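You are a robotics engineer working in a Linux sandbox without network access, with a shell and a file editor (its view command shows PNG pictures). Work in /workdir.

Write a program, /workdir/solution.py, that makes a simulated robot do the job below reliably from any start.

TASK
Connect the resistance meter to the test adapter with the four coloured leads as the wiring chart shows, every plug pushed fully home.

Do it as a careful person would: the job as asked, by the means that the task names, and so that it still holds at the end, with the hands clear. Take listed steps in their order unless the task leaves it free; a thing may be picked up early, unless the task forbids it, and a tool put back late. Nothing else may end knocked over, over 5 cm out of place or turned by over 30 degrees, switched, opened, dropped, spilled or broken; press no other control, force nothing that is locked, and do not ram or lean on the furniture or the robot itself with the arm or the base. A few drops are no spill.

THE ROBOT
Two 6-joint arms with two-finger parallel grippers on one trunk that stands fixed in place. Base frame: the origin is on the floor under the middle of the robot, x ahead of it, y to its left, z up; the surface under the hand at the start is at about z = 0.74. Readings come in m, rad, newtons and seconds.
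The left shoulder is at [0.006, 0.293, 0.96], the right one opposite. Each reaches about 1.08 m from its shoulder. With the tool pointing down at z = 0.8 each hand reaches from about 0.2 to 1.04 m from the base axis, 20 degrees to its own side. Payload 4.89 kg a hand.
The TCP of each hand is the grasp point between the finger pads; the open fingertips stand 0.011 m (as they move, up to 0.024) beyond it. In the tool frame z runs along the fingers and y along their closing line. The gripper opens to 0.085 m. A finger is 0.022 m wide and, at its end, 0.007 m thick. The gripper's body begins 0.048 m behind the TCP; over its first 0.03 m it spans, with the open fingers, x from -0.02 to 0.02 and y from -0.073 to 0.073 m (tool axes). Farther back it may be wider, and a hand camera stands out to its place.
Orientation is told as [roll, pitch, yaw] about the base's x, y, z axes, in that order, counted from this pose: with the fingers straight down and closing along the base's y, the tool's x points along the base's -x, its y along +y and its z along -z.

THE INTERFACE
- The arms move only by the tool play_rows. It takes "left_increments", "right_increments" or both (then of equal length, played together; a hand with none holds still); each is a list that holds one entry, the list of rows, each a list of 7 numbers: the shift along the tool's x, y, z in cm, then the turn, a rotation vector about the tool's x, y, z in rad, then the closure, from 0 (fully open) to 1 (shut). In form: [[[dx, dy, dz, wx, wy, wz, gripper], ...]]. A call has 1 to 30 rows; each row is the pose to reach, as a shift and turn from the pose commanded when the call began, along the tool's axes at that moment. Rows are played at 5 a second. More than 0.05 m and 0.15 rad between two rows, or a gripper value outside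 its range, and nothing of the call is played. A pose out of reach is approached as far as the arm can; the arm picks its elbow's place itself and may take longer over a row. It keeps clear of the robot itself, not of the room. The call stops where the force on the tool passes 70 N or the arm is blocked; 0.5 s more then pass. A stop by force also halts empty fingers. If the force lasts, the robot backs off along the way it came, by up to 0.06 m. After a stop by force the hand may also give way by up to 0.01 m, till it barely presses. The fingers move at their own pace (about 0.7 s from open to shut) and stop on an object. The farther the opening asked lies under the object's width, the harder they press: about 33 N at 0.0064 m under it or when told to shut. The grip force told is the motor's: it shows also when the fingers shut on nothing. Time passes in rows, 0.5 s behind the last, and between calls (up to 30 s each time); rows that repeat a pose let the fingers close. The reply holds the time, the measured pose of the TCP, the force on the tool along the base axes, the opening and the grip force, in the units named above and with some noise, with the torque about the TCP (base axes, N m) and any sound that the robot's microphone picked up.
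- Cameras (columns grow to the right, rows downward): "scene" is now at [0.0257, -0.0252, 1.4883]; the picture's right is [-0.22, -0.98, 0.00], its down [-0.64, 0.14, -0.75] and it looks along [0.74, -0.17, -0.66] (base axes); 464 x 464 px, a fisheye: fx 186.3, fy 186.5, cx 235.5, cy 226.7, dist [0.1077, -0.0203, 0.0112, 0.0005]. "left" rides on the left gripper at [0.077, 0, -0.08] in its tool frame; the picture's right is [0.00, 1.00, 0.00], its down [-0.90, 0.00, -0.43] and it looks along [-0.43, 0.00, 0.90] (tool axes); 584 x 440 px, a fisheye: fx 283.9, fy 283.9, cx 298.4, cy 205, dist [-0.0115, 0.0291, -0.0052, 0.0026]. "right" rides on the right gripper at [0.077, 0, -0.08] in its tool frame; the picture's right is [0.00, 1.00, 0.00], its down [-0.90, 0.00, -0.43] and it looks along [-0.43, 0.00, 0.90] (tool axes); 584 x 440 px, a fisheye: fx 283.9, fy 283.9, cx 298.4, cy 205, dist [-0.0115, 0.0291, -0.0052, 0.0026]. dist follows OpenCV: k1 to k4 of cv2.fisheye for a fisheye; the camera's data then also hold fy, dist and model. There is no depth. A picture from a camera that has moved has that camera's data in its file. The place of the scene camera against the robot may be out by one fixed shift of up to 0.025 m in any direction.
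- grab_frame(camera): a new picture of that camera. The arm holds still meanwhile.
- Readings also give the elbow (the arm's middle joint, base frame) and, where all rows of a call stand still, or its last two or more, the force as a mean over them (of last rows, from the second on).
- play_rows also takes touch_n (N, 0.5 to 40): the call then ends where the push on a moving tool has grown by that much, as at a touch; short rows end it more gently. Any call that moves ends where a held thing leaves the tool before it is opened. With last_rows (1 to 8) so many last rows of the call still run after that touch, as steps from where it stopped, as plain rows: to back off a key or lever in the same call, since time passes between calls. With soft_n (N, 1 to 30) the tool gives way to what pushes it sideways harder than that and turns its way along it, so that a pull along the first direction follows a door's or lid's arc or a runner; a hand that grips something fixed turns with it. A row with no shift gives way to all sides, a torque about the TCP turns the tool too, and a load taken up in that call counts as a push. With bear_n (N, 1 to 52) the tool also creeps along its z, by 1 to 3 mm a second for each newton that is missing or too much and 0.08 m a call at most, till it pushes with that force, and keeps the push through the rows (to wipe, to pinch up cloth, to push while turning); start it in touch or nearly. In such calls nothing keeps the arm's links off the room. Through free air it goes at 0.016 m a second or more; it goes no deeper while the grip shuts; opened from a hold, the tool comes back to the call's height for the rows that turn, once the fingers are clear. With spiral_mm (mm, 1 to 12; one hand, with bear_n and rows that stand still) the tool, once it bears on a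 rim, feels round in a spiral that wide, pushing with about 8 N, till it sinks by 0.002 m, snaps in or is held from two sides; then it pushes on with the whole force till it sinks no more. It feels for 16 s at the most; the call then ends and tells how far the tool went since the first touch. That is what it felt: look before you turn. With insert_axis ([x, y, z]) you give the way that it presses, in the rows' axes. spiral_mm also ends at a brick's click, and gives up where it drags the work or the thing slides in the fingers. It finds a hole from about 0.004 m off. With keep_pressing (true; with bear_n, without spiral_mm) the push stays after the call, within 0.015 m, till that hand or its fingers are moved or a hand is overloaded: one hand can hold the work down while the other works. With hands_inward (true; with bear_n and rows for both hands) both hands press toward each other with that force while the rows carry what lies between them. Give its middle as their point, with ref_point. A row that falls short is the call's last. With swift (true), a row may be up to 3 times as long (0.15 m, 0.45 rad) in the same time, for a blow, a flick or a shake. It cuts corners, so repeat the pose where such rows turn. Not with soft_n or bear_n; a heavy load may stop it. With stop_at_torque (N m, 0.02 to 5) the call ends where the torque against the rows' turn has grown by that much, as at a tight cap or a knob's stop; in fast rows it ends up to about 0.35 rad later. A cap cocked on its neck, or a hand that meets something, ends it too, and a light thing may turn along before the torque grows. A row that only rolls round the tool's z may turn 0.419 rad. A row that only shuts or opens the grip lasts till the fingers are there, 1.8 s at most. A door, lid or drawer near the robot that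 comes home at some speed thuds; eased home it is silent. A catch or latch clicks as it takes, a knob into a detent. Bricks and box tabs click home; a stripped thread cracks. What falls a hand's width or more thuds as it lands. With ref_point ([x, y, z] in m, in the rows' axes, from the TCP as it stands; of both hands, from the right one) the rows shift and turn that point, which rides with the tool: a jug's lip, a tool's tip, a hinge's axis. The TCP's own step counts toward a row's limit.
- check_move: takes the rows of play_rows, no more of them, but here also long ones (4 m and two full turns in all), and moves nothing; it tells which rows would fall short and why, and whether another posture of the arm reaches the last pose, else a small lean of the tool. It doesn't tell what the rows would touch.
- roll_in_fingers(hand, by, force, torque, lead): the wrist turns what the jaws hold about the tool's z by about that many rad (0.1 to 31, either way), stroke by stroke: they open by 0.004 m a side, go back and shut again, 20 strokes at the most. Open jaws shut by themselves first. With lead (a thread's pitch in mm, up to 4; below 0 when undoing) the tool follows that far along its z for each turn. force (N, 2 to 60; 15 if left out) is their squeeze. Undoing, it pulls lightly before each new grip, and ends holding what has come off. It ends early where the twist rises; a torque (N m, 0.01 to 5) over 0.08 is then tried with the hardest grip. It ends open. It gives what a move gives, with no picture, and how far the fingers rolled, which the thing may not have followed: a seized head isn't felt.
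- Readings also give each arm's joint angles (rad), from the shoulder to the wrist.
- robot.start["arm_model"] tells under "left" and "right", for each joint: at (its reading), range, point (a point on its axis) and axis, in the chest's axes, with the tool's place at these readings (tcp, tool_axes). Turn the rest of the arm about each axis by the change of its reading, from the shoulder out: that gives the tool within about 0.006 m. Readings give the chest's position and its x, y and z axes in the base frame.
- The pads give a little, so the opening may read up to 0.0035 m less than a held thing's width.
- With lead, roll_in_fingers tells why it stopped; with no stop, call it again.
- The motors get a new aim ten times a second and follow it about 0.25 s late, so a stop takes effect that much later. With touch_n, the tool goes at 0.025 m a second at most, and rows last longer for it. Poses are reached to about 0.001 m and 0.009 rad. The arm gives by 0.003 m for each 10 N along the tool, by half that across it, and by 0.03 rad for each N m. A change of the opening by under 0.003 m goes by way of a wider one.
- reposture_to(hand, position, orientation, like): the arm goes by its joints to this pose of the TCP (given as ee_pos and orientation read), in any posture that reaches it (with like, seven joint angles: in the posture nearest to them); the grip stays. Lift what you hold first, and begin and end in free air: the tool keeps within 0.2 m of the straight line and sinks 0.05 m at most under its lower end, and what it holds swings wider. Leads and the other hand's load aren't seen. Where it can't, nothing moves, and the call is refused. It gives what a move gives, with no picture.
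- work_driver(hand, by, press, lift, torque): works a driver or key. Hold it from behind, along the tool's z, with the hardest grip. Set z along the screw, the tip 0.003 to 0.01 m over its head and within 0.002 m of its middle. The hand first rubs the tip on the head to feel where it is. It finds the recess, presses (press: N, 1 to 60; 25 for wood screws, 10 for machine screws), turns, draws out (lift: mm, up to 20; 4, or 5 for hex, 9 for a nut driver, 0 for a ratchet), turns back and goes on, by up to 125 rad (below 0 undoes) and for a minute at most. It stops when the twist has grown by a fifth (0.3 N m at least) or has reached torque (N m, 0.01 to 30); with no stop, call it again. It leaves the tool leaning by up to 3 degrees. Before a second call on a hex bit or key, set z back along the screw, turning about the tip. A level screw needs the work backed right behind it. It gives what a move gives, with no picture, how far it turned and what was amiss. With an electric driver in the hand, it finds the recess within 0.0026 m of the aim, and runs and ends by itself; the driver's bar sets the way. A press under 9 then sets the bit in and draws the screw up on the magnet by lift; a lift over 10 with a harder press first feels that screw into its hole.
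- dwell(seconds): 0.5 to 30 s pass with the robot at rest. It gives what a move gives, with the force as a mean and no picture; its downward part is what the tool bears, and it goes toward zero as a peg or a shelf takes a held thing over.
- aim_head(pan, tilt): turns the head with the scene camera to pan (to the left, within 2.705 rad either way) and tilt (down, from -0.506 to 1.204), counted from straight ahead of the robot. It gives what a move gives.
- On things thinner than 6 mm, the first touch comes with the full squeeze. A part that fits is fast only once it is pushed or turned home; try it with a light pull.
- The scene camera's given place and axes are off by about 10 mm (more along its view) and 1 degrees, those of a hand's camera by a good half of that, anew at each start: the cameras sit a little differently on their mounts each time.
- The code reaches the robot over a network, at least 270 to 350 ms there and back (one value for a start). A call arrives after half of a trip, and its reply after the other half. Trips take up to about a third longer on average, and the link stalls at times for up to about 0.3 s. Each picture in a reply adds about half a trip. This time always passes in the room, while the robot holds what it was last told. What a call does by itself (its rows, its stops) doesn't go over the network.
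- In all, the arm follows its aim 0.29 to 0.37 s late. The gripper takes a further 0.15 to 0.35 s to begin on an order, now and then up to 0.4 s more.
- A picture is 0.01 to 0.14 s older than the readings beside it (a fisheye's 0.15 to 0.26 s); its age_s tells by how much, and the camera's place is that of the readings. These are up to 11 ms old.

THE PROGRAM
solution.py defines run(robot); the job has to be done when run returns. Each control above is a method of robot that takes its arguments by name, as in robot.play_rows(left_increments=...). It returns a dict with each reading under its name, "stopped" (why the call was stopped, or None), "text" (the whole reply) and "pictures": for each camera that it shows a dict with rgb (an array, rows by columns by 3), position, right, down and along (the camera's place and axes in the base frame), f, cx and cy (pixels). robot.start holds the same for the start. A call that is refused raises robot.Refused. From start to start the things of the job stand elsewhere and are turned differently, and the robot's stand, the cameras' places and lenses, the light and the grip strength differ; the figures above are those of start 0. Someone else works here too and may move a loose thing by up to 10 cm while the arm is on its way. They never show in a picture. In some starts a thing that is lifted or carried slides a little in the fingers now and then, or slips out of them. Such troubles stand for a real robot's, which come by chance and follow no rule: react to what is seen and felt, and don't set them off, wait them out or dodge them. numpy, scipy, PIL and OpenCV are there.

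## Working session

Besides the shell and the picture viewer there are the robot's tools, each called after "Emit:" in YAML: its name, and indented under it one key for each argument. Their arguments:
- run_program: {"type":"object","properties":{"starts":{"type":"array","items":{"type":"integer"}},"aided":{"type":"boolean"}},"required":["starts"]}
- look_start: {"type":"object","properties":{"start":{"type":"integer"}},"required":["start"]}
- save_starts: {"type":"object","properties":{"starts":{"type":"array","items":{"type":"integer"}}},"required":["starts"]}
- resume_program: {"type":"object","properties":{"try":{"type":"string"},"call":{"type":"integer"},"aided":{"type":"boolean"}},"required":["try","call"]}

Start 0 reads:
t: 0.0
left_ee_pos: [0.557, 0.0618, 1.0982]
left_orientation: [0.0, 0.0, 0.0]
left_contact_force: [0.4, 0.1, 0.6]
left_torque: [-0.02, 0.01, 0.02]
left_finger_gap: 0.0852
left_grip_force: 0.1
left_joint angles: [0.403, 0.255, 0.0, 1.396, 1.651, 1.571, 0.403]
left_elbow: [0.156, 0.3713, 1.3696]
right_ee_pos: [0.6107, -0.3768, 1.0396]
right_orientation: [-0.002, 0.0, 0.0]
right_contact_force: [-0.2, 0.0, 0.1]
right_torque: [0.03, 0.0, -0.01]
right_finger_gap: 0.0851
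right_grip_force: 0.1
right_joint angles: [-0.166, 0.133, 0.0, 1.695, 1.829, 1.573, -0.166]
right_elbow: [0.116, -0.4214, 1.3776]
chest position: [-0.0001, -0.0002, 0.9603]
chest axes: [[1.0, 0.0, 0.0], [0.0, 1.0, 0.0], [0.0, 0.0, 1.0]]
head pan, tilt: [-0.222, 0.717]
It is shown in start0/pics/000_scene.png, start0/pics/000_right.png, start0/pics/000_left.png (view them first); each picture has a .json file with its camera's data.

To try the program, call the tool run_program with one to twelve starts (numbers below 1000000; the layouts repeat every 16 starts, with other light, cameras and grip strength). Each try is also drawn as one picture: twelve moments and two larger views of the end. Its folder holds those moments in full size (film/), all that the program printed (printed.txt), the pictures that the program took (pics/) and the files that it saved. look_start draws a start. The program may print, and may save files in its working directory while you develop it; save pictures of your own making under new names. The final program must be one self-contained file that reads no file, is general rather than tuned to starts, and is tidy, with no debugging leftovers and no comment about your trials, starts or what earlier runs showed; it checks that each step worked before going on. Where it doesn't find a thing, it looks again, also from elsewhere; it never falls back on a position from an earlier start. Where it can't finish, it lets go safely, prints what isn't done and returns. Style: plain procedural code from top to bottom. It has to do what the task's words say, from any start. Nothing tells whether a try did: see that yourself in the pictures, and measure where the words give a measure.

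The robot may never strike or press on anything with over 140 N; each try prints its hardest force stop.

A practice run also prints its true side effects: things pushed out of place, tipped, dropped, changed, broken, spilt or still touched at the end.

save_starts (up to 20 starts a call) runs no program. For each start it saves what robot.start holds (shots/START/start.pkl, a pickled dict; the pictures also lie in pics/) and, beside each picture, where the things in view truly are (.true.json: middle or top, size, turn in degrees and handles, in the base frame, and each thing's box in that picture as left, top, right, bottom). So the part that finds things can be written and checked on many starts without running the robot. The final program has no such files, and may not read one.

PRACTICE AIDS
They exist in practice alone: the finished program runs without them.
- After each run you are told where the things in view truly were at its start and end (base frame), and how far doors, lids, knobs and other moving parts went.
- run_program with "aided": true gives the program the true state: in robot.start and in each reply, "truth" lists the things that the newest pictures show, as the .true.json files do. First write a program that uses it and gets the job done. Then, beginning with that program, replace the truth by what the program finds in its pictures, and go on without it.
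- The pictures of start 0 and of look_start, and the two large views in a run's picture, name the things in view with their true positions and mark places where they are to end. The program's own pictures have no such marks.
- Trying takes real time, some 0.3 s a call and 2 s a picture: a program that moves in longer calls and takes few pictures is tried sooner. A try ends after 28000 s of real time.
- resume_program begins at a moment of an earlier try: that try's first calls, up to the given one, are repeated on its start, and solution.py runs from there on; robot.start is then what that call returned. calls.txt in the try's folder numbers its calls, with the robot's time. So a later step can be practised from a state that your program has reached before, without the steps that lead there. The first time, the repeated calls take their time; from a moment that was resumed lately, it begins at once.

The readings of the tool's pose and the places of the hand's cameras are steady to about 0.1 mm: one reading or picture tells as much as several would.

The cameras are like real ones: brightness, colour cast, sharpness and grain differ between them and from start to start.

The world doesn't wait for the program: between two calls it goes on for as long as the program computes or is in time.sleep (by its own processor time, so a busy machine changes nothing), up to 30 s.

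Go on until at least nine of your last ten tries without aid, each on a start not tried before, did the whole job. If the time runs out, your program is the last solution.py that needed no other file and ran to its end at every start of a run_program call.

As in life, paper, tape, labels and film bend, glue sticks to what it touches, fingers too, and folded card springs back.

```bash
cd /workdir; ls -laR . | head -50; cat start0/pics/*.json; nproc; free -g; python3 -c "import cv2,scipy,numpy,sys;print(cv2.__version__,scipy.__version__,numpy.__version__,sys.version)"
```

```text
.:
total 16
drwxr-xr-x  4 agent agent 4096 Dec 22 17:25 .
drwxr-xr-x 22 root  root  4096 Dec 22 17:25 ..
drwxr-xr-x  2 agent agent 4096 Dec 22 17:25 pics
drwxr-xr-x  3 agent agent 4096 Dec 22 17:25 start0

./pics:
total 8
drwxr-xr-x 2 agent agent 4096 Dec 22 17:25 .
drwxr-xr-x 4 agent agent 4096 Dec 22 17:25 ..

./start0:
total 12
drwxr-xr-x 3 agent agent 4096 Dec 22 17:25 .
drwxr-xr-x 4 agent agent 4096 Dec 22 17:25 ..
drwxr-xr-x 2 agent agent 4096 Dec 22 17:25 pics

./start0/pics:
total 840
drwxr-xr-x 2 agent agent   4096 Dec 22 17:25 .
drwxr-xr-x 3 agent agent   4096 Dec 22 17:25 ..
-rw-r--r-- 1 agent agent    271 Jan  1  1970 000_left.json
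-rw-r--r-- 1 agent agent 309750 Jan  1  1970 000_left.png
-rw-r--r-- 1 agent agent    275 Jan  1  1970 000_right.json
-rw-r--r-- 1 agent agent 298855 Jan  1  1970 000_right.png
-rw-r--r-- 1 agent agent    276 Jan  1  1970 000_scene.json
-rw-r--r-- 1 agent agent 227202 Jan  1  1970 000_scene.png
{"position": [0.4796, 0.0618, 1.178], "right": [-0.0014, 1.0, -0.001], "down": [0.9031, 0.0017, 0.4295], "along": [0.4295, -0.0003, -0.9031], "f": 283.9, "cx": 298.4, "cy": 205.0, "fy": 283.9, "dist": [-0.0115, 0.0291, -0.0052, 0.0026], "model": "fisheye", "age_s": 0.16}{"position": [0.5338, -0.3767, 1.1201], "right": [-0.0023, 1.0, -0.0035], "down": [0.9026, 0.0037, 0.4305], "along": [0.4305, -0.0022, -0.9026], "f": 283.9, "cx": 298.4, "cy": 205.0, "fy": 283.9, "dist": [-0.0115, 0.0291, -0.0052, 0.0026], "model": "fisheye", "age_s": 0.241}{"position": [0.0257, -0.0252, 1.4883], "right": [-0.2199, -0.9755, 0.0], "down": [-0.6413, 0.1445, -0.7536], "along": [0.7351, -0.1657, -0.6573], "f": 186.3, "cx": 235.5, "cy": 226.7, "fy": 186.5, "dist": [0.1077, -0.0203, 0.0112, 0.0005], "model": "fisheye", "age_s": 0.203}2
               total        used        free      shared  buff/cache   available
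Mem:               3           0           3           0           0           3
Swap:              0           0           0
4.12.0 1.16.1 2.3.5 3.13.15 (main, Aug  5 2026, 12:25:43) [GCC 15.3.0]
```

View /workdir/start0/pics/000_scene.png

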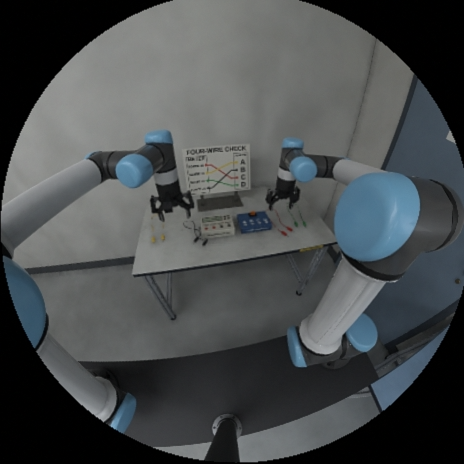

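View /workdir/start0/pics/000_right.png

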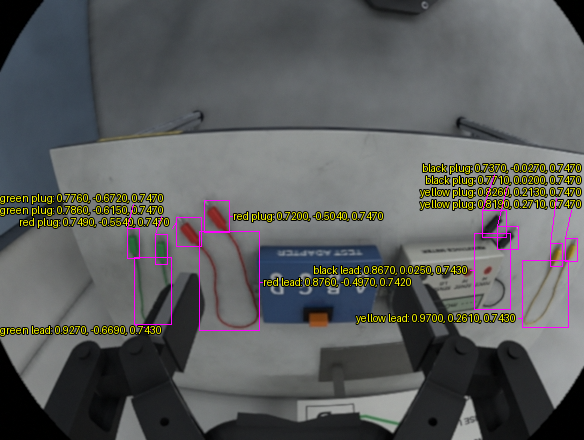

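View /workdir/start0/pics/000_left.png

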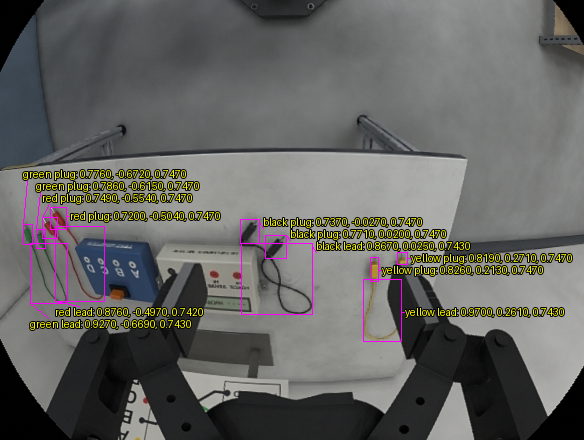

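Emit:
save_starts:
  starts: [0,1,2,3,4,5,6,7,8,9,10,11,12,13,14,15]

```text
shots/0: start.pkl, pics/000_scene.true.json, pics/000_right.true.json, pics/000_left.true.json
shots/1: start.pkl, pics/000_scene.true.json, pics/000_right.true.json, pics/000_left.true.json
shots/2: start.pkl, pics/000_scene.true.json, pics/000_right.true.json, pics/000_left.true.json
shots/3: start.pkl, pics/000_scene.true.json, pics/000_right.true.json, pics/000_left.true.json
shots/4: start.pkl, pics/000_scene.true.json, pics/000_right.true.json, pics/000_left.true.json
shots/5: start.pkl, pics/000_scene.true.json, pics/000_right.true.json, pics/000_left.true.json
shots/6: start.pkl, pics/000_scene.true.json, pics/000_right.true.json, pics/000_left.true.json
shots/7: start.pkl, pics/000_scene.true.json, pics/000_right.true.json, pics/000_left.true.json
shots/8: start.pkl, pics/000_scene.true.json, pics/000_right.true.json, pics/000_left.true.json
shots/9: start.pkl, pics/000_scene.true.json, pics/000_right.true.json, pics/000_left.true.json
shots/10: start.pkl, pics/000_scene.true.json, pics/000_right.true.json, pics/000_left.true.json
shots/11: start.pkl, pics/000_scene.true.json, pics/000_right.true.json, pics/000_left.true.json
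shots/12: start.pkl, pics/000_scene.true.json, pics/000_right.true.json, pics/000_left.true.json
shots/13: start.pkl, pics/000_scene.true.json, pics/000_right.true.json, pics/000_left.true.json
shots/14: start.pkl, pics/000_scene.true.json, pics/000_right.true.json, pics/000_left.true.json
shots/15: start.pkl, pics/000_scene.true.json, pics/000_right.true.json, pics/000_left.true.json
```

Emit:
look_start:
  start: 1

```text
t: 0.0
left_ee_pos: [0.5384, 0.1555, 1.0975]
left_orientation: [0.0, 0.0, 0.0]
left_contact_force: [-1.0, -1.1, 0.4]
left_torque: [-0.01, 0.01, -0.02]
left_finger_gap: 0.085
left_grip_force: 0.1
left_joint angles: [0.257, 0.096, 0.0, 1.587, 1.682, 1.571, 0.257]
left_elbow: [0.0966, 0.4038, 1.383]
right_ee_pos: [0.6156, -0.422, 1.0583]
right_orientation: [0.0, 0.0, 0.0]
right_contact_force: [0.1, 1.1, 0.0]
right_torque: [-0.01, 0.03, 0.0]
right_finger_gap: 0.0851
right_grip_force: 0.0
right_joint angles: [-0.248, 0.131, 0.0, 1.648, 1.778, 1.571, -0.248]
right_elbow: [0.1164, -0.4278, 1.3784]
chest position: [0.0002, -0.0003, 0.9599]
chest axes: [[1.0, 0.0, 0.0], [0.0, 1.0, 0.0], [0.0, 0.0, 1.0]]
head pan, tilt: [-0.138, 0.759]
pictures: runs/002_start1/pics/000_scene.png, runs/002_start1/pics/000_right.png, runs/002_start1/pics/000_left.png
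```

```bash
cd /workdir; ls shots/0 shots/0/pics; cat shots/0/pics/000_scene.true.json; echo; python3 -c "
import pickle
d=pickle.load(open('shots/0/start.pkl','rb'))
for k,v in d.items():
    if k=='pictures':
        for c,p in v.items(): print(c,{a:(b if a!='rgb' else b.shape) for a,b in p.items()})
    else: print(k,repr(v))
"
```

```text
shots/0:
pics
start.pkl

shots/0/pics:
000_left.json
000_left.png
000_left.true.json
000_right.json
000_right.png
000_right.true.json
000_scene.json
000_scene.png
000_scene.true.json
{"time_s": 0.0, "things": [{"name": "red lead", "centre": [0.876, -0.497, 0.742], "corners": [[0.96, -0.465, 0.742], [0.745, -0.49, 0.747], [0.774, -0.54, 0.747], [0.97, -0.528, 0.742]], "top_z": 0.747}, {"name": "red plug", "centre": [0.72, -0.504, 0.747], "size": [0.014, 0.014, 0.061], "yaw": -60.0, "tilt": 90, "foot_top_z": [0.74, 0.754]}, {"name": "red plug", "centre": [0.749, -0.554, 0.747], "size": [0.014, 0.014, 0.061], "yaw": -60.0, "tilt": 90, "foot_top_z": [0.74, 0.754]}, {"name": "yellow lead", "centre": [0.97, 0.261, 0.743], "corners": [[1.057, 0.302, 0.742], [0.847, 0.274, 0.747], [0.854, 0.217, 0.747], [1.059, 0.242, 0.742]], "top_z": 0.747}, {"name": "yellow plug", "centre": [0.819, 0.271, 0.747], "size": [0.014, 0.014, 0.061], "yaw": -83.0, "tilt": 90, "foot_top_z": [0.74, 0.754]}, {"name": "yellow plug", "centre": [0.826, 0.213, 0.747], "size": [0.014, 0.014, 0.061], "yaw": -83.0, "tilt": 90, "foot_top_z": [0.74, 0.754]}, {"name": "green lead", "centre": [0.927, -0.669, 0.743], "corners": [[0.814, -0.62, 0.747], [0.804, -0.677, 0.747], [1.017, -0.712, 0.742], [1.023, -0.661, 0.742]], "top_z": 0.747}, {"name": "green plug", "centre": [0.786, -0.615, 0.747], "size": [0.014, 0.014, 0.061], "yaw": -100.0, "tilt": 90, "foot_top_z": [0.74,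 0.754]}, {"name": "green plug", "centre": [0.776, -0.672, 0.747], "size": [0.014, 0.014, 0.061], "yaw": -100.0, "tilt": 90, "foot_top_z": [0.74, 0.754]}, {"name": "black lead", "centre": [0.867, 0.025, 0.743], "corners": [[0.943, 0.088, 0.742], [0.76, -0.044, 0.747], [0.763, -0.046, 0.747], [0.957, 0.045, 0.742]], "top_z": 0.747}, {"name": "black plug", "centre": [0.771, 0.02, 0.747], "size": [0.014, 0.014, 0.061], "yaw": -127.0, "tilt": 90, "foot_top_z": [0.74, 0.754]}, {"name": "black plug", "centre": [0.737, -0.027, 0.747], "size": [0.014, 0.014, 0.061], "yaw": -127.0, "tilt": 90, "foot_top_z": [0.74, 0.754]}]}
stopped None
text 't: 0.0\nleft_ee_pos: [0.557, 0.0618, 1.0982]\nleft_orientation: [0.0, 0.0, 0.0]\nleft_contact_force: [0.4, 0.1, 0.6]\nleft_torque: [-0.02, 0.01, 0.02]\nleft_finger_gap: 0.0852\nleft_grip_force: 0.1\nleft_joint angles: [0.403, 0.255, 0.0, 1.396, 1.651, 1.571, 0.403]\nleft_elbow: [0.156, 0.3713, 1.3696]\nright_ee_pos: [0.6107, -0.3768, 1.0396]\nright_orientation: [-0.002, 0.0, 0.0]\nright_contact_force: [-0.2, 0.0, 0.1]\nright_torque: [0.03, 0.0, -0.01]\nright_finger_gap: 0.0851\nright_grip_force: 0.1\nright_joint angles: [-0.166, 0.133, 0.0, 1.695, 1.829, 1.573, -0.166]\nright_elbow: [0.116, -0.4214, 1.3776]\nchest position: [-0.0001, -0.0002, 0.9603]\nchest axes: [[1.0, 0.0, 0.0], [0.0, 1.0, 0.0], [0.0, 0.0, 1.0]]\nhead pan, tilt: [-0.222, 0.717]'
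t 0.0
left_ee_pos [0.557, 0.0618, 1.0982]
left_orientation [0.0, 0.0, 0.0]
left_contact_force [0.4, 0.1, 0.6]
left_torque [-0.02, 0.01, 0.02]
left_finger_gap 0.0852
left_grip_force 0.1
left_joint angles [0.403, 0.255, 0.0, 1.396, 1.651, 1.571, 0.403]
left_elbow [0.156, 0.3713, 1.3696]
right_ee_pos [0.6107, -0.3768, 1.0396]
right_orientation [-0.002, 0.0, 0.0]
right_contact_force [-0.2, 0.0, 0.1]
right_torque [0.03, 0.0, -0.01]
right_finger_gap 0.0851
right_grip_force 0.1
right_joint angles [-0.166, 0.133, 0.0, 1.695, 1.829, 1.573, -0.166]
right_elbow [0.116, -0.4214, 1.3776]
chest position [-0.0001, -0.0002, 0.9603]
chest axes [[1.0, 0.0, 0.0], [0.0, 1.0, 0.0], [0.0, 0.0, 1.0]]
head pan, tilt [-0.222, 0.717]
scene {'position': array([ 0.0257, -0.0252,  1.4883]), 'right': array([-0.2199, -0.9755,  0.    ]), 'down': array([-0.6413,  0.1445, -0.7536]), 'along': array([ 0.7351, -0.1657, -0.6573]), 'f': 186.3, 'cx': 235.5, 'cy': 226.7, 'fy': 186.5, 'dist': array([ 0.1077, -0.0203,  0.0112,  0.0005]), 'model': 'fisheye', 'age_s': 0.203, 'rgb': (464, 464, 3)}
right {'position': array([ 0.5338, -0.3767,  1.1201]), 'right': array([-0.0023,  1.    , -0.0035]), 'down': array([0.9026, 0.0037, 0.4305]), 'along': array([ 0.4305, -0.0022, -0.9026]), 'f': 283.9, 'cx': 298.4, 'cy': 205.0, 'fy': 283.9, 'dist': array([-0.0115,  0.0291, -0.0052,  0.0026]), 'model': 'fisheye', 'age_s': 0.241, 'rgb': (440, 584, 3)}
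left {'position': array([0.4796, 0.0618, 1.178 ]), 'right': array([-0.0014,  1.    , -0.001 ]), 'down': array([0.9031, 0.0017, 0.4295]), 'along': array([ 4.295e-01, -3.000e-04, -9.031e-01]), 'f': 283.9, 'cx': 298.4, 'cy': 205.0, 'fy': 283.9, 'dist': array([-0.0115,  0.0291, -0.0052,  0.0026]), 'model': 'fisheye', 'age_s': 0.16, 'rgb': (440, 584, 3)}
arm_model {'left': {'at': [0.40387, 0.25464, 0.0, 1.39557, 1.65038, 1.57062, 0.40387], 'range': [[-2.96706, 2.96706], [-1.65806, 1.95477], [0.0, 0.0], [0.03491, 2.86234], [-1.15192, 4.76475], [-2.96706, 2.96706], [-3.05433, 3.05433]], 'point': [[0.06, 0.42, 0.0], [0.0058, 0.2931, 0.0], [0.0058, 0.2931, 0.0], [0.1557, 0.3715, 0.4113], [0.515, 0.2179, 0.3801], [0.4651, 0.1011, 0.3801], [0.5571, 0.0618, 0.2801]], 'axis': [[0.0, 0.0, -1.0], [0.393, 0.9195, 0.0], [0.0, 0.0, 0.0], [0.393, 0.9195, 0.0], [-0.393, -0.9195, 0.0], [0.9195, -0.393, 0.0], [0.0, 0.0001, 1.0]], 'slides': [False, False, False, False, False, False, False], 'tcp': [0.5571, 0.0618, 0.1381], 'tool_axes': [[-1.0, 0.0001, 0.0], [0.0001, 1.0, -0.0001], [0.0, -0.0001, -1.0]]}, 'right': {'at': [-0.16598, 0.13317, 0.0, 1.69454, 1.82893, 1.57307, -0.16633], 'range': [[-2.96706, 2.96706], [-1.65806, 1.95477], [0.0, 0.0], [0.03491, 2.86234], [-1.15192, 4.76475], [-2.96706, 2.96706], [-3.05433, 3.05433]], 'point': [[0.06, -0.42, 0.0], [0.0828, -0.2839, 0.0], [0.0828, -0.2839, 0.0], [0.1168, -0.4224, 0.4212], [0.4908, -0.485, 0.3216], [0.5117, -0.3598, 0.3216], [0.6104, -0.3765, 0.2217]], 'axis': [[0.0, 0.0, 1.0], [0.1651, 0.9863, 0.0], [0.0, 0.0, 0.0], [0.1651, 0.9863, 0.0], [-0.1651, -0.9863, 0.0], [-0.9863, 0.1651, -0.0011], [0.0008, -0.0024, -1.0]], 'slides': [False, False, False, False, False, False, False], 'tcp': [0.6106, -0.3769, 0.0797], 'tool_axes': [[-1.0, -0.0005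, -0.0008], [-0.0005, 1.0, -0.0024], [0.0008, -0.0024, -1.0]]}}
```

View /workdir/runs/002_start1/pics/000_scene.png

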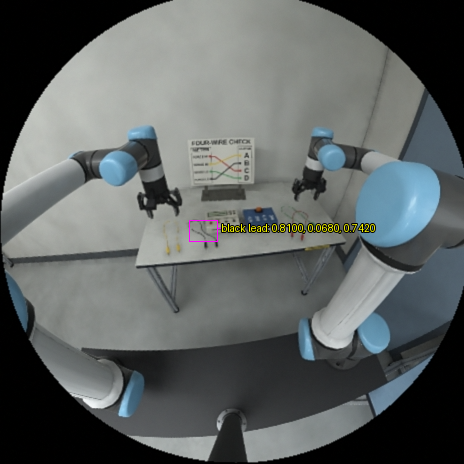

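```bash
cd /workdir; mkdir -p tmp; cat > tmp/mont.py <<'E'
import pickle,cv2,numpy as np
ims=[]
for s in range(16):
    d=pickle.load(open(f'shots/{s}/start.pkl','rb'))
    im=d['pictures']['scene']['rgb'][120:290,110:370]
    im=cv2.resize(im,None,fx=3,fy=3,interpolation=cv2.INTER_CUBIC)[:,:,::-1].copy()
    cv2.putText(im,str(s),(10,30),0,1,(0,0,255),2)
    ims.append(im)
for k in range(4):
    a=ims[4*k:4*k+4]
    cv2.imwrite(f'tmp/m{k}.png',np.vstack([np.hstack(a[:2]),np.hstack(a[2:])]))
E
python3 tmp/mont.py
python3 - <<'E'
import json,pickle
for s in range(16):
    d=pickle.load(open(f'/workdir/shots/{s}/start.pkl','rb'))
    print(s,d['left_ee_pos'],d['right_ee_pos'],d['chest position'],d['head pan, tilt'], d['arm_model']['left']['point'][0], d['pictures']['left']['f'])
    T={}
    for c in ['scene','left','right']:
        for t in json.load(open(f'/workdir/shots/{s}/pics/000_{c}.true.json'))['things']:
            T[(t['name'],tuple(t['centre']))]=t
    for k in sorted(T):
        if 'lead' not in k[0]: print('   ',k,T[k].get('yaw'),T[k].get('size'))
E
```

```text
0 [0.557, 0.0618, 1.0982] [0.6107, -0.3768, 1.0396] [-0.0001, -0.0002, 0.9603] [-0.222, 0.717] [0.06, 0.42, 0.0] 283.9
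    ('black plug', (0.737, -0.027, 0.747)) -127.0 [0.014, 0.014, 0.061]
    ('black plug', (0.771, 0.02, 0.747)) -127.0 [0.014, 0.014, 0.061]
    ('green plug', (0.776, -0.672, 0.747)) -100.0 [0.014, 0.014, 0.061]
    ('green plug', (0.786, -0.615, 0.747)) -100.0 [0.014, 0.014, 0.061]
    ('red plug', (0.72, -0.504, 0.747)) -60.0 [0.014, 0.014, 0.061]
    ('red plug', (0.749, -0.554, 0.747)) -60.0 [0.014, 0.014, 0.061]
    ('yellow plug', (0.819, 0.271, 0.747)) -83.0 [0.014, 0.014, 0.061]
    ('yellow plug', (0.826, 0.213, 0.747)) -83.0 [0.014, 0.014, 0.061]
1 [0.5384, 0.1555, 1.0975] [0.6156, -0.422, 1.0583] [0.0002, -0.0003, 0.9599] [-0.138, 0.759] [0.06, 0.42, 0.0] 283.9
    ('black plug', (0.681, 0.039, 0.747)) -90.0 [0.014, 0.014, 0.061]
    ('black plug', (0.682, -0.019, 0.747)) -90.0 [0.014, 0.014, 0.061]
    ('green plug', (0.727, -0.573, 0.747)) -68.0 [0.014, 0.014, 0.061]
    ('green plug', (0.75, -0.625, 0.747)) -66.0 [0.014, 0.014, 0.061]
    ('red plug', (0.663, -0.505, 0.747)) -119.0 [0.014, 0.014, 0.061]
    ('red plug', (0.693, -0.453, 0.747)) -113.0 [0.014, 0.014, 0.061]
    ('yellow plug', (0.669, 0.244, 0.747)) -79.0 [0.014, 0.014, 0.061]
    ('yellow plug', (0.68, 0.187, 0.747)) -79.0 [0.014, 0.014, 0.061]
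2 [0.5548, 0.0796, 1.0768] [0.5198, -0.462, 1.0603] [0.0, -0.0, 0.96] [-0.379, 0.778] [0.06, 0.42, 0.0] 283.9
    ('black plug', (0.728, -0.104, 0.747)) -91.0 [0.014, 0.014, 0.061]
    ('black plug', (0.728, -0.046, 0.747)) -91.0 [0.014, 0.014, 0.061]
    ('green plug', (0.642, -0.695, 0.747)) -90.0 [0.014, 0.014, 0.061]
    ('green plug', (0.642, -0.637, 0.747)) -90.0 [0.014, 0.014, 0.061]
    ('red plug', (0.66, -0.486, 0.747)) -63.0 [0.014, 0.014, 0.061]
    ('red plug', (0.687, -0.537, 0.747)) -63.0 [0.014, 0.014, 0.061]
    ('yellow plug', (0.657, 0.135, 0.747)) -86.0 [0.014, 0.014, 0.061]
    ('yellow plug', (0.661, 0.077, 0.747)) -86.0 [0.014, 0.014, 0.061]
3 [0.6407, 0.0871, 0.9992] [0.5557, -0.4007, 1.0515] [-0.0, -0.0, 0.96] [-0.3, 0.524] [0.06, 0.42, 0.0] 283.9
    ('black plug', (0.82, 0.022, 0.747)) -66.0 [0.014, 0.014, 0.061]
    ('black plug', (0.844, -0.031, 0.747)) -66.0 [0.014, 0.014, 0.061]
    ('green plug', (0.686, -0.751, 0.747)) -116.0 [0.014, 0.014, 0.061]
    ('green plug', (0.711, -0.699, 0.747)) -116.0 [0.014, 0.014, 0.061]
    ('red plug', (0.692, -0.525, 0.747)) -124.0 [0.014, 0.014, 0.061]
    ('red plug', (0.724, -0.476, 0.747)) -124.0 [0.014, 0.014, 0.061]
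    ('yellow plug', (0.69, 0.135, 0.747)) -98.0 [0.014, 0.014, 0.061]
    ('yellow plug', (0.698, 0.192, 0.747)) -98.0 [0.014, 0.014, 0.061]
4 [0.5557, 0.0731, 1.0874] [0.513, -0.3597, 1.0893] [-0.0001, 0.0002, 0.9601] [-0.187, 0.717] [0.06, 0.42, 0.0] 283.9
    ('black plug', (0.738, -0.011, 0.747)) -112.0 [0.014, 0.014, 0.061]
    ('black plug', (0.76, 0.043, 0.747)) -112.0 [0.014, 0.014, 0.061]
    ('green plug', (0.683, -0.555, 0.747)) -61.0 [0.014, 0.014, 0.061]
    ('green plug', (0.711, -0.605, 0.747)) -61.0 [0.014, 0.014, 0.061]
    ('red plug', (0.837, -0.623, 0.747)) -92.0 [0.014, 0.014, 0.061]
    ('red plug', (0.839, -0.565, 0.747)) -92.0 [0.014, 0.014, 0.061]
    ('yellow plug', (0.786, 0.092, 0.747)) -96.0 [0.014, 0.014, 0.061]
    ('yellow plug', (0.793, 0.15, 0.747)) -96.0 [0.014, 0.014, 0.061]
5 [0.5458, 0.1281, 1.0246] [0.5333, -0.4316, 1.0214] [-0.0, 0.0001, 0.96] [-0.545, 0.969] [0.06, 0.42, 0.0] 283.9
    ('black plug', (0.768, 0.052, 0.747)) -87.0 [0.014, 0.014, 0.061]
    ('black plug', (0.771, -0.006, 0.747)) -87.0 [0.014, 0.014, 0.061]
    ('green plug', (0.719, -0.638, 0.747)) -88.0 [0.014, 0.014, 0.061]
    ('green plug', (0.721, -0.695, 0.747)) -88.0 [0.014, 0.014, 0.061]
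    ('red plug', (0.667, -0.449, 0.747)) -89.0 [0.014, 0.014, 0.061]
    ('red plug', (0.669, -0.507, 0.747)) -89.0 [0.014, 0.014, 0.061]
    ('yellow plug', (0.804, 0.146, 0.747)) -108.0 [0.014, 0.014, 0.061]
    ('yellow plug', (0.822, 0.201, 0.747)) -108.0 [0.014, 0.014, 0.061]
6 [0.5504, 0.1064, 1.0389] [0.6226, -0.4844, 1.0027] [0.0, 0.0001, 0.9599] [-0.019, 0.862] [0.06, 0.42, 0.0] 283.9
    ('black plug', (0.834, 0.008, 0.747)) -123.0 [0.014, 0.014, 0.061]
    ('black plug', (0.866, 0.056, 0.747)) -123.0 [0.014, 0.014, 0.061]
    ('green plug', (0.779, -0.694, 0.747)) -126.0 [0.014, 0.014, 0.061]
    ('green plug', (0.812, -0.645, 0.747)) -124.0 [0.014, 0.014, 0.061]
    ('red plug', (0.712, -0.592, 0.747)) -123.0 [0.014, 0.014, 0.061]
    ('red plug', (0.741, -0.542, 0.747)) -123.0 [0.014, 0.014, 0.061]
    ('yellow plug', (0.831, 0.166, 0.747)) -116.0 [0.014, 0.014, 0.061]
    ('yellow plug', (0.857, 0.218, 0.747)) -116.0 [0.014, 0.014, 0.061]
7 [0.5531, 0.0903, 1.0814] [0.4571, -0.378, 1.1004] [0.0, -0.0002, 0.96] [-0.222, 0.782] [0.06, 0.42, 0.0] 283.9
    ('black plug', (0.666, -0.056, 0.747)) -124.0 [0.014, 0.014, 0.061]
    ('black plug', (0.699, -0.008, 0.747)) -124.0 [0.014, 0.014, 0.061]
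    ('green plug', (0.774, -0.727, 0.747)) -103.0 [0.014, 0.014, 0.061]
    ('green plug', (0.787, -0.671, 0.747)) -103.0 [0.014, 0.014, 0.061]
    ('red plug', (0.683, -0.423, 0.747)) -86.0 [0.014, 0.014, 0.061]
    ('red plug', (0.687, -0.481, 0.747)) -86.0 [0.014, 0.014, 0.061]
    ('yellow plug', (0.82, 0.191, 0.747)) -66.0 [0.014, 0.014, 0.061]
    ('yellow plug', (0.844, 0.138, 0.747)) -66.0 [0.014, 0.014, 0.061]
8 [0.5567, 0.0636, 1.1043] [0.5686, -0.5548, 1.061] [-0.0001, -0.0001, 0.9599] [-0.187, 0.724] [0.06, 0.42, 0.0] 283.9
    ('black plug', (0.707, -0.075, 0.747)) -83.0 [0.014, 0.014, 0.061]
    ('black plug', (0.714, -0.133, 0.747)) -83.0 [0.014, 0.014, 0.061]
    ('green plug', (0.677, -0.745, 0.747)) -101.0 [0.014, 0.014, 0.061]
    ('green plug', (0.687, -0.688, 0.747)) -101.0 [0.014, 0.014, 0.061]
    ('red plug', (0.732, -0.589, 0.747)) -107.0 [0.014, 0.014, 0.061]
    ('red plug', (0.749, -0.533, 0.747)) -107.0 [0.014, 0.014, 0.061]
    ('yellow plug', (0.704, 0.146, 0.747)) -126.0 [0.014, 0.014, 0.061]
    ('yellow plug', (0.738, 0.193, 0.747)) -126.0 [0.014, 0.014, 0.061]
9 [0.5514, 0.0995, 1.0318] [0.6118, -0.4872, 1.0354] [-0.0, 0.0001, 0.96] [-0.164, 0.293] [0.06, 0.42, 0.0] 283.9
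    ('black plug', (0.818, 0.073, 0.747)) -70.0 [0.014, 0.014, 0.061]
    ('black plug', (0.837, 0.018, 0.747)) -70.0 [0.014, 0.014, 0.061]
    ('green plug', (0.733, -0.714, 0.747)) -63.0 [0.014, 0.014, 0.061]
    ('green plug', (0.759, -0.766, 0.747)) -63.0 [0.014, 0.014, 0.061]
    ('red plug', (0.706, -0.494, 0.747)) -87.0 [0.014, 0.014, 0.061]
    ('red plug', (0.709, -0.552, 0.747)) -87.0 [0.014, 0.014, 0.061]
    ('yellow plug', (0.831, 0.209, 0.747)) -82.0 [0.014, 0.014, 0.061]
    ('yellow plug', (0.84, 0.152, 0.747)) -82.0 [0.014, 0.014, 0.061]
10 [0.5547, 0.0789, 1.0417] [0.5793, -0.4186, 1.0306] [0.0001, 0.0002, 0.9601] [-0.246, 0.789] [0.06, 0.42, 0.0] 283.9
    ('black plug', (0.795, 0.008, 0.747)) -116.0 [0.014, 0.014, 0.061]
    ('black plug', (0.821, 0.06, 0.747)) -116.0 [0.014, 0.014, 0.061]
    ('green plug', (0.687, -0.653, 0.747)) -104.0 [0.014, 0.014, 0.061]
    ('green plug', (0.702, -0.596, 0.747)) -104.0 [0.014, 0.014, 0.061]
    ('red plug', (0.706, -0.465, 0.747)) -53.0 [0.014, 0.014, 0.061]
    ('red plug', (0.741, -0.512, 0.747)) -53.0 [0.014, 0.014, 0.061]
    ('yellow plug', (0.679, 0.125, 0.747)) -108.0 [0.014, 0.014, 0.061]
    ('yellow plug', (0.697, 0.181, 0.747)) -108.0 [0.014, 0.014, 0.061]
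11 [0.5598, 0.0238, 1.093] [0.6089, -0.4306, 1.0174] [0.0001, -0.0, 0.9598] [-0.168, 0.745] [0.06, 0.42, 0.0] 283.9
    ('black plug', (0.706, -0.01, 0.747)) -62.0 [0.014, 0.014, 0.061]
    ('black plug', (0.733, -0.062, 0.747)) -62.0 [0.014, 0.014, 0.061]
    ('green plug', (0.651, -0.669, 0.747)) -72.0 [0.014, 0.014, 0.061]
    ('green plug', (0.672, -0.724, 0.747)) -83.0 [0.014, 0.014, 0.061]
    ('red plug', (0.717, -0.581, 0.747)) -121.0 [0.014, 0.014, 0.061]
    ('red plug', (0.766, -0.538, 0.747)) -129.0 [0.014, 0.014, 0.061]
    ('yellow plug', (0.847, 0.212, 0.747)) -68.0 [0.014, 0.014, 0.061]
    ('yellow plug', (0.869, 0.158, 0.747)) -68.0 [0.014, 0.014, 0.061]
12 [0.6602, 0.0809, 1.0042] [0.5125, -0.4847, 1.0942] [-0.0, 0.0, 0.96] [-0.358, 1.028] [0.06, 0.42, 0.0] 283.9
    ('black plug', (0.732, -0.006, 0.747)) -54.0 [0.014, 0.014, 0.061]
    ('black plug', (0.766, -0.053, 0.747)) -58.0 [0.014, 0.014, 0.061]
    ('green plug', (0.764, -0.699, 0.747)) -80.0 [0.014, 0.014, 0.061]
    ('green plug', (0.774, -0.756, 0.747)) -80.0 [0.014, 0.014, 0.061]
    ('red plug', (0.722, -0.453, 0.747)) -65.0 [0.014, 0.014, 0.061]
    ('red plug', (0.747, -0.506, 0.747)) -66.0 [0.014, 0.014, 0.061]
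    ('yellow plug', (0.739, 0.13, 0.747)) -105.0 [0.014, 0.014, 0.061]
    ('yellow plug', (0.757, 0.184, 0.747)) -108.0 [0.014, 0.014, 0.061]
13 [0.5598, 0.0304, 1.0159] [0.5712, -0.4226, 1.0305] [0.0002, -0.0001, 0.9599] [-0.204, 0.731] [0.06, 0.42, 0.0] 283.9
    ('black plug', (0.737, -0.074, 0.747)) -128.0 [0.014, 0.014, 0.061]
    ('black plug', (0.773, -0.029, 0.747)) -128.0 [0.014, 0.014, 0.061]
    ('green plug', (0.665, -0.734, 0.747)) -95.0 [0.014, 0.014, 0.061]
    ('green plug', (0.67, -0.676, 0.747)) -95.0 [0.014, 0.014, 0.061]
    ('red plug', (0.723, -0.575, 0.747)) -95.0 [0.014, 0.014, 0.061]
    ('red plug', (0.728, -0.517, 0.747)) -95.0 [0.014, 0.014, 0.061]
    ('yellow plug', (0.833, 0.178, 0.747)) -62.0 [0.014, 0.014, 0.061]
    ('yellow plug', (0.86, 0.127, 0.747)) -62.0 [0.014, 0.014, 0.061]
14 [0.5585, 0.0485, 1.0965] [0.5988, -0.4512, 1.0455] [0.0002, -0.0001, 0.9599] [-0.456, 0.377] [0.06, 0.42, 0.0] 283.9
    ('black plug', (0.675, -0.094, 0.747)) -67.0 [0.014, 0.014, 0.061]
    ('black plug', (0.698, -0.147, 0.747)) -67.0 [0.014, 0.014, 0.061]
    ('green plug', (0.788, -0.707, 0.747)) -94.0 [0.014, 0.014, 0.061]
    ('green plug', (0.792, -0.649, 0.747)) -94.0 [0.014, 0.014, 0.061]
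    ('red plug', (0.715, -0.582, 0.747)) -121.0 [0.014, 0.014, 0.061]
    ('red plug', (0.745, -0.532, 0.747)) -121.0 [0.014, 0.014, 0.061]
    ('yellow plug', (0.755, 0.182, 0.747)) -88.0 [0.014, 0.014, 0.061]
    ('yellow plug', (0.757, 0.124, 0.747)) -88.0 [0.014, 0.014, 0.061]
15 [0.5606, 0.0128, 1.0495] [0.5173, -0.4148, 1.0057] [0.0001, -0.0, 0.96] [-0.264, 0.799] [0.06, 0.42, 0.0] 283.9
    ('black plug', (0.837, 0.041, 0.747)) -53.0 [0.014, 0.014, 0.061]
    ('black plug', (0.872, -0.006, 0.747)) -53.0 [0.014, 0.014, 0.061]
    ('green plug', (0.783, -0.577, 0.747)) -68.0 [0.014, 0.014, 0.061]
    ('green plug', (0.805, -0.631, 0.747)) -68.0 [0.014, 0.014, 0.061]
    ('red plug', (0.648, -0.613, 0.747)) -99.0 [0.014, 0.014, 0.061]
    ('red plug', (0.657, -0.556, 0.747)) -99.0 [0.014, 0.014, 0.061]
    ('yellow plug', (0.658, 0.023, 0.747)) -100.0 [0.014, 0.014, 0.061]
    ('yellow plug', (0.668, 0.08, 0.747)) -100.0 [0.014, 0.014, 0.061]
```

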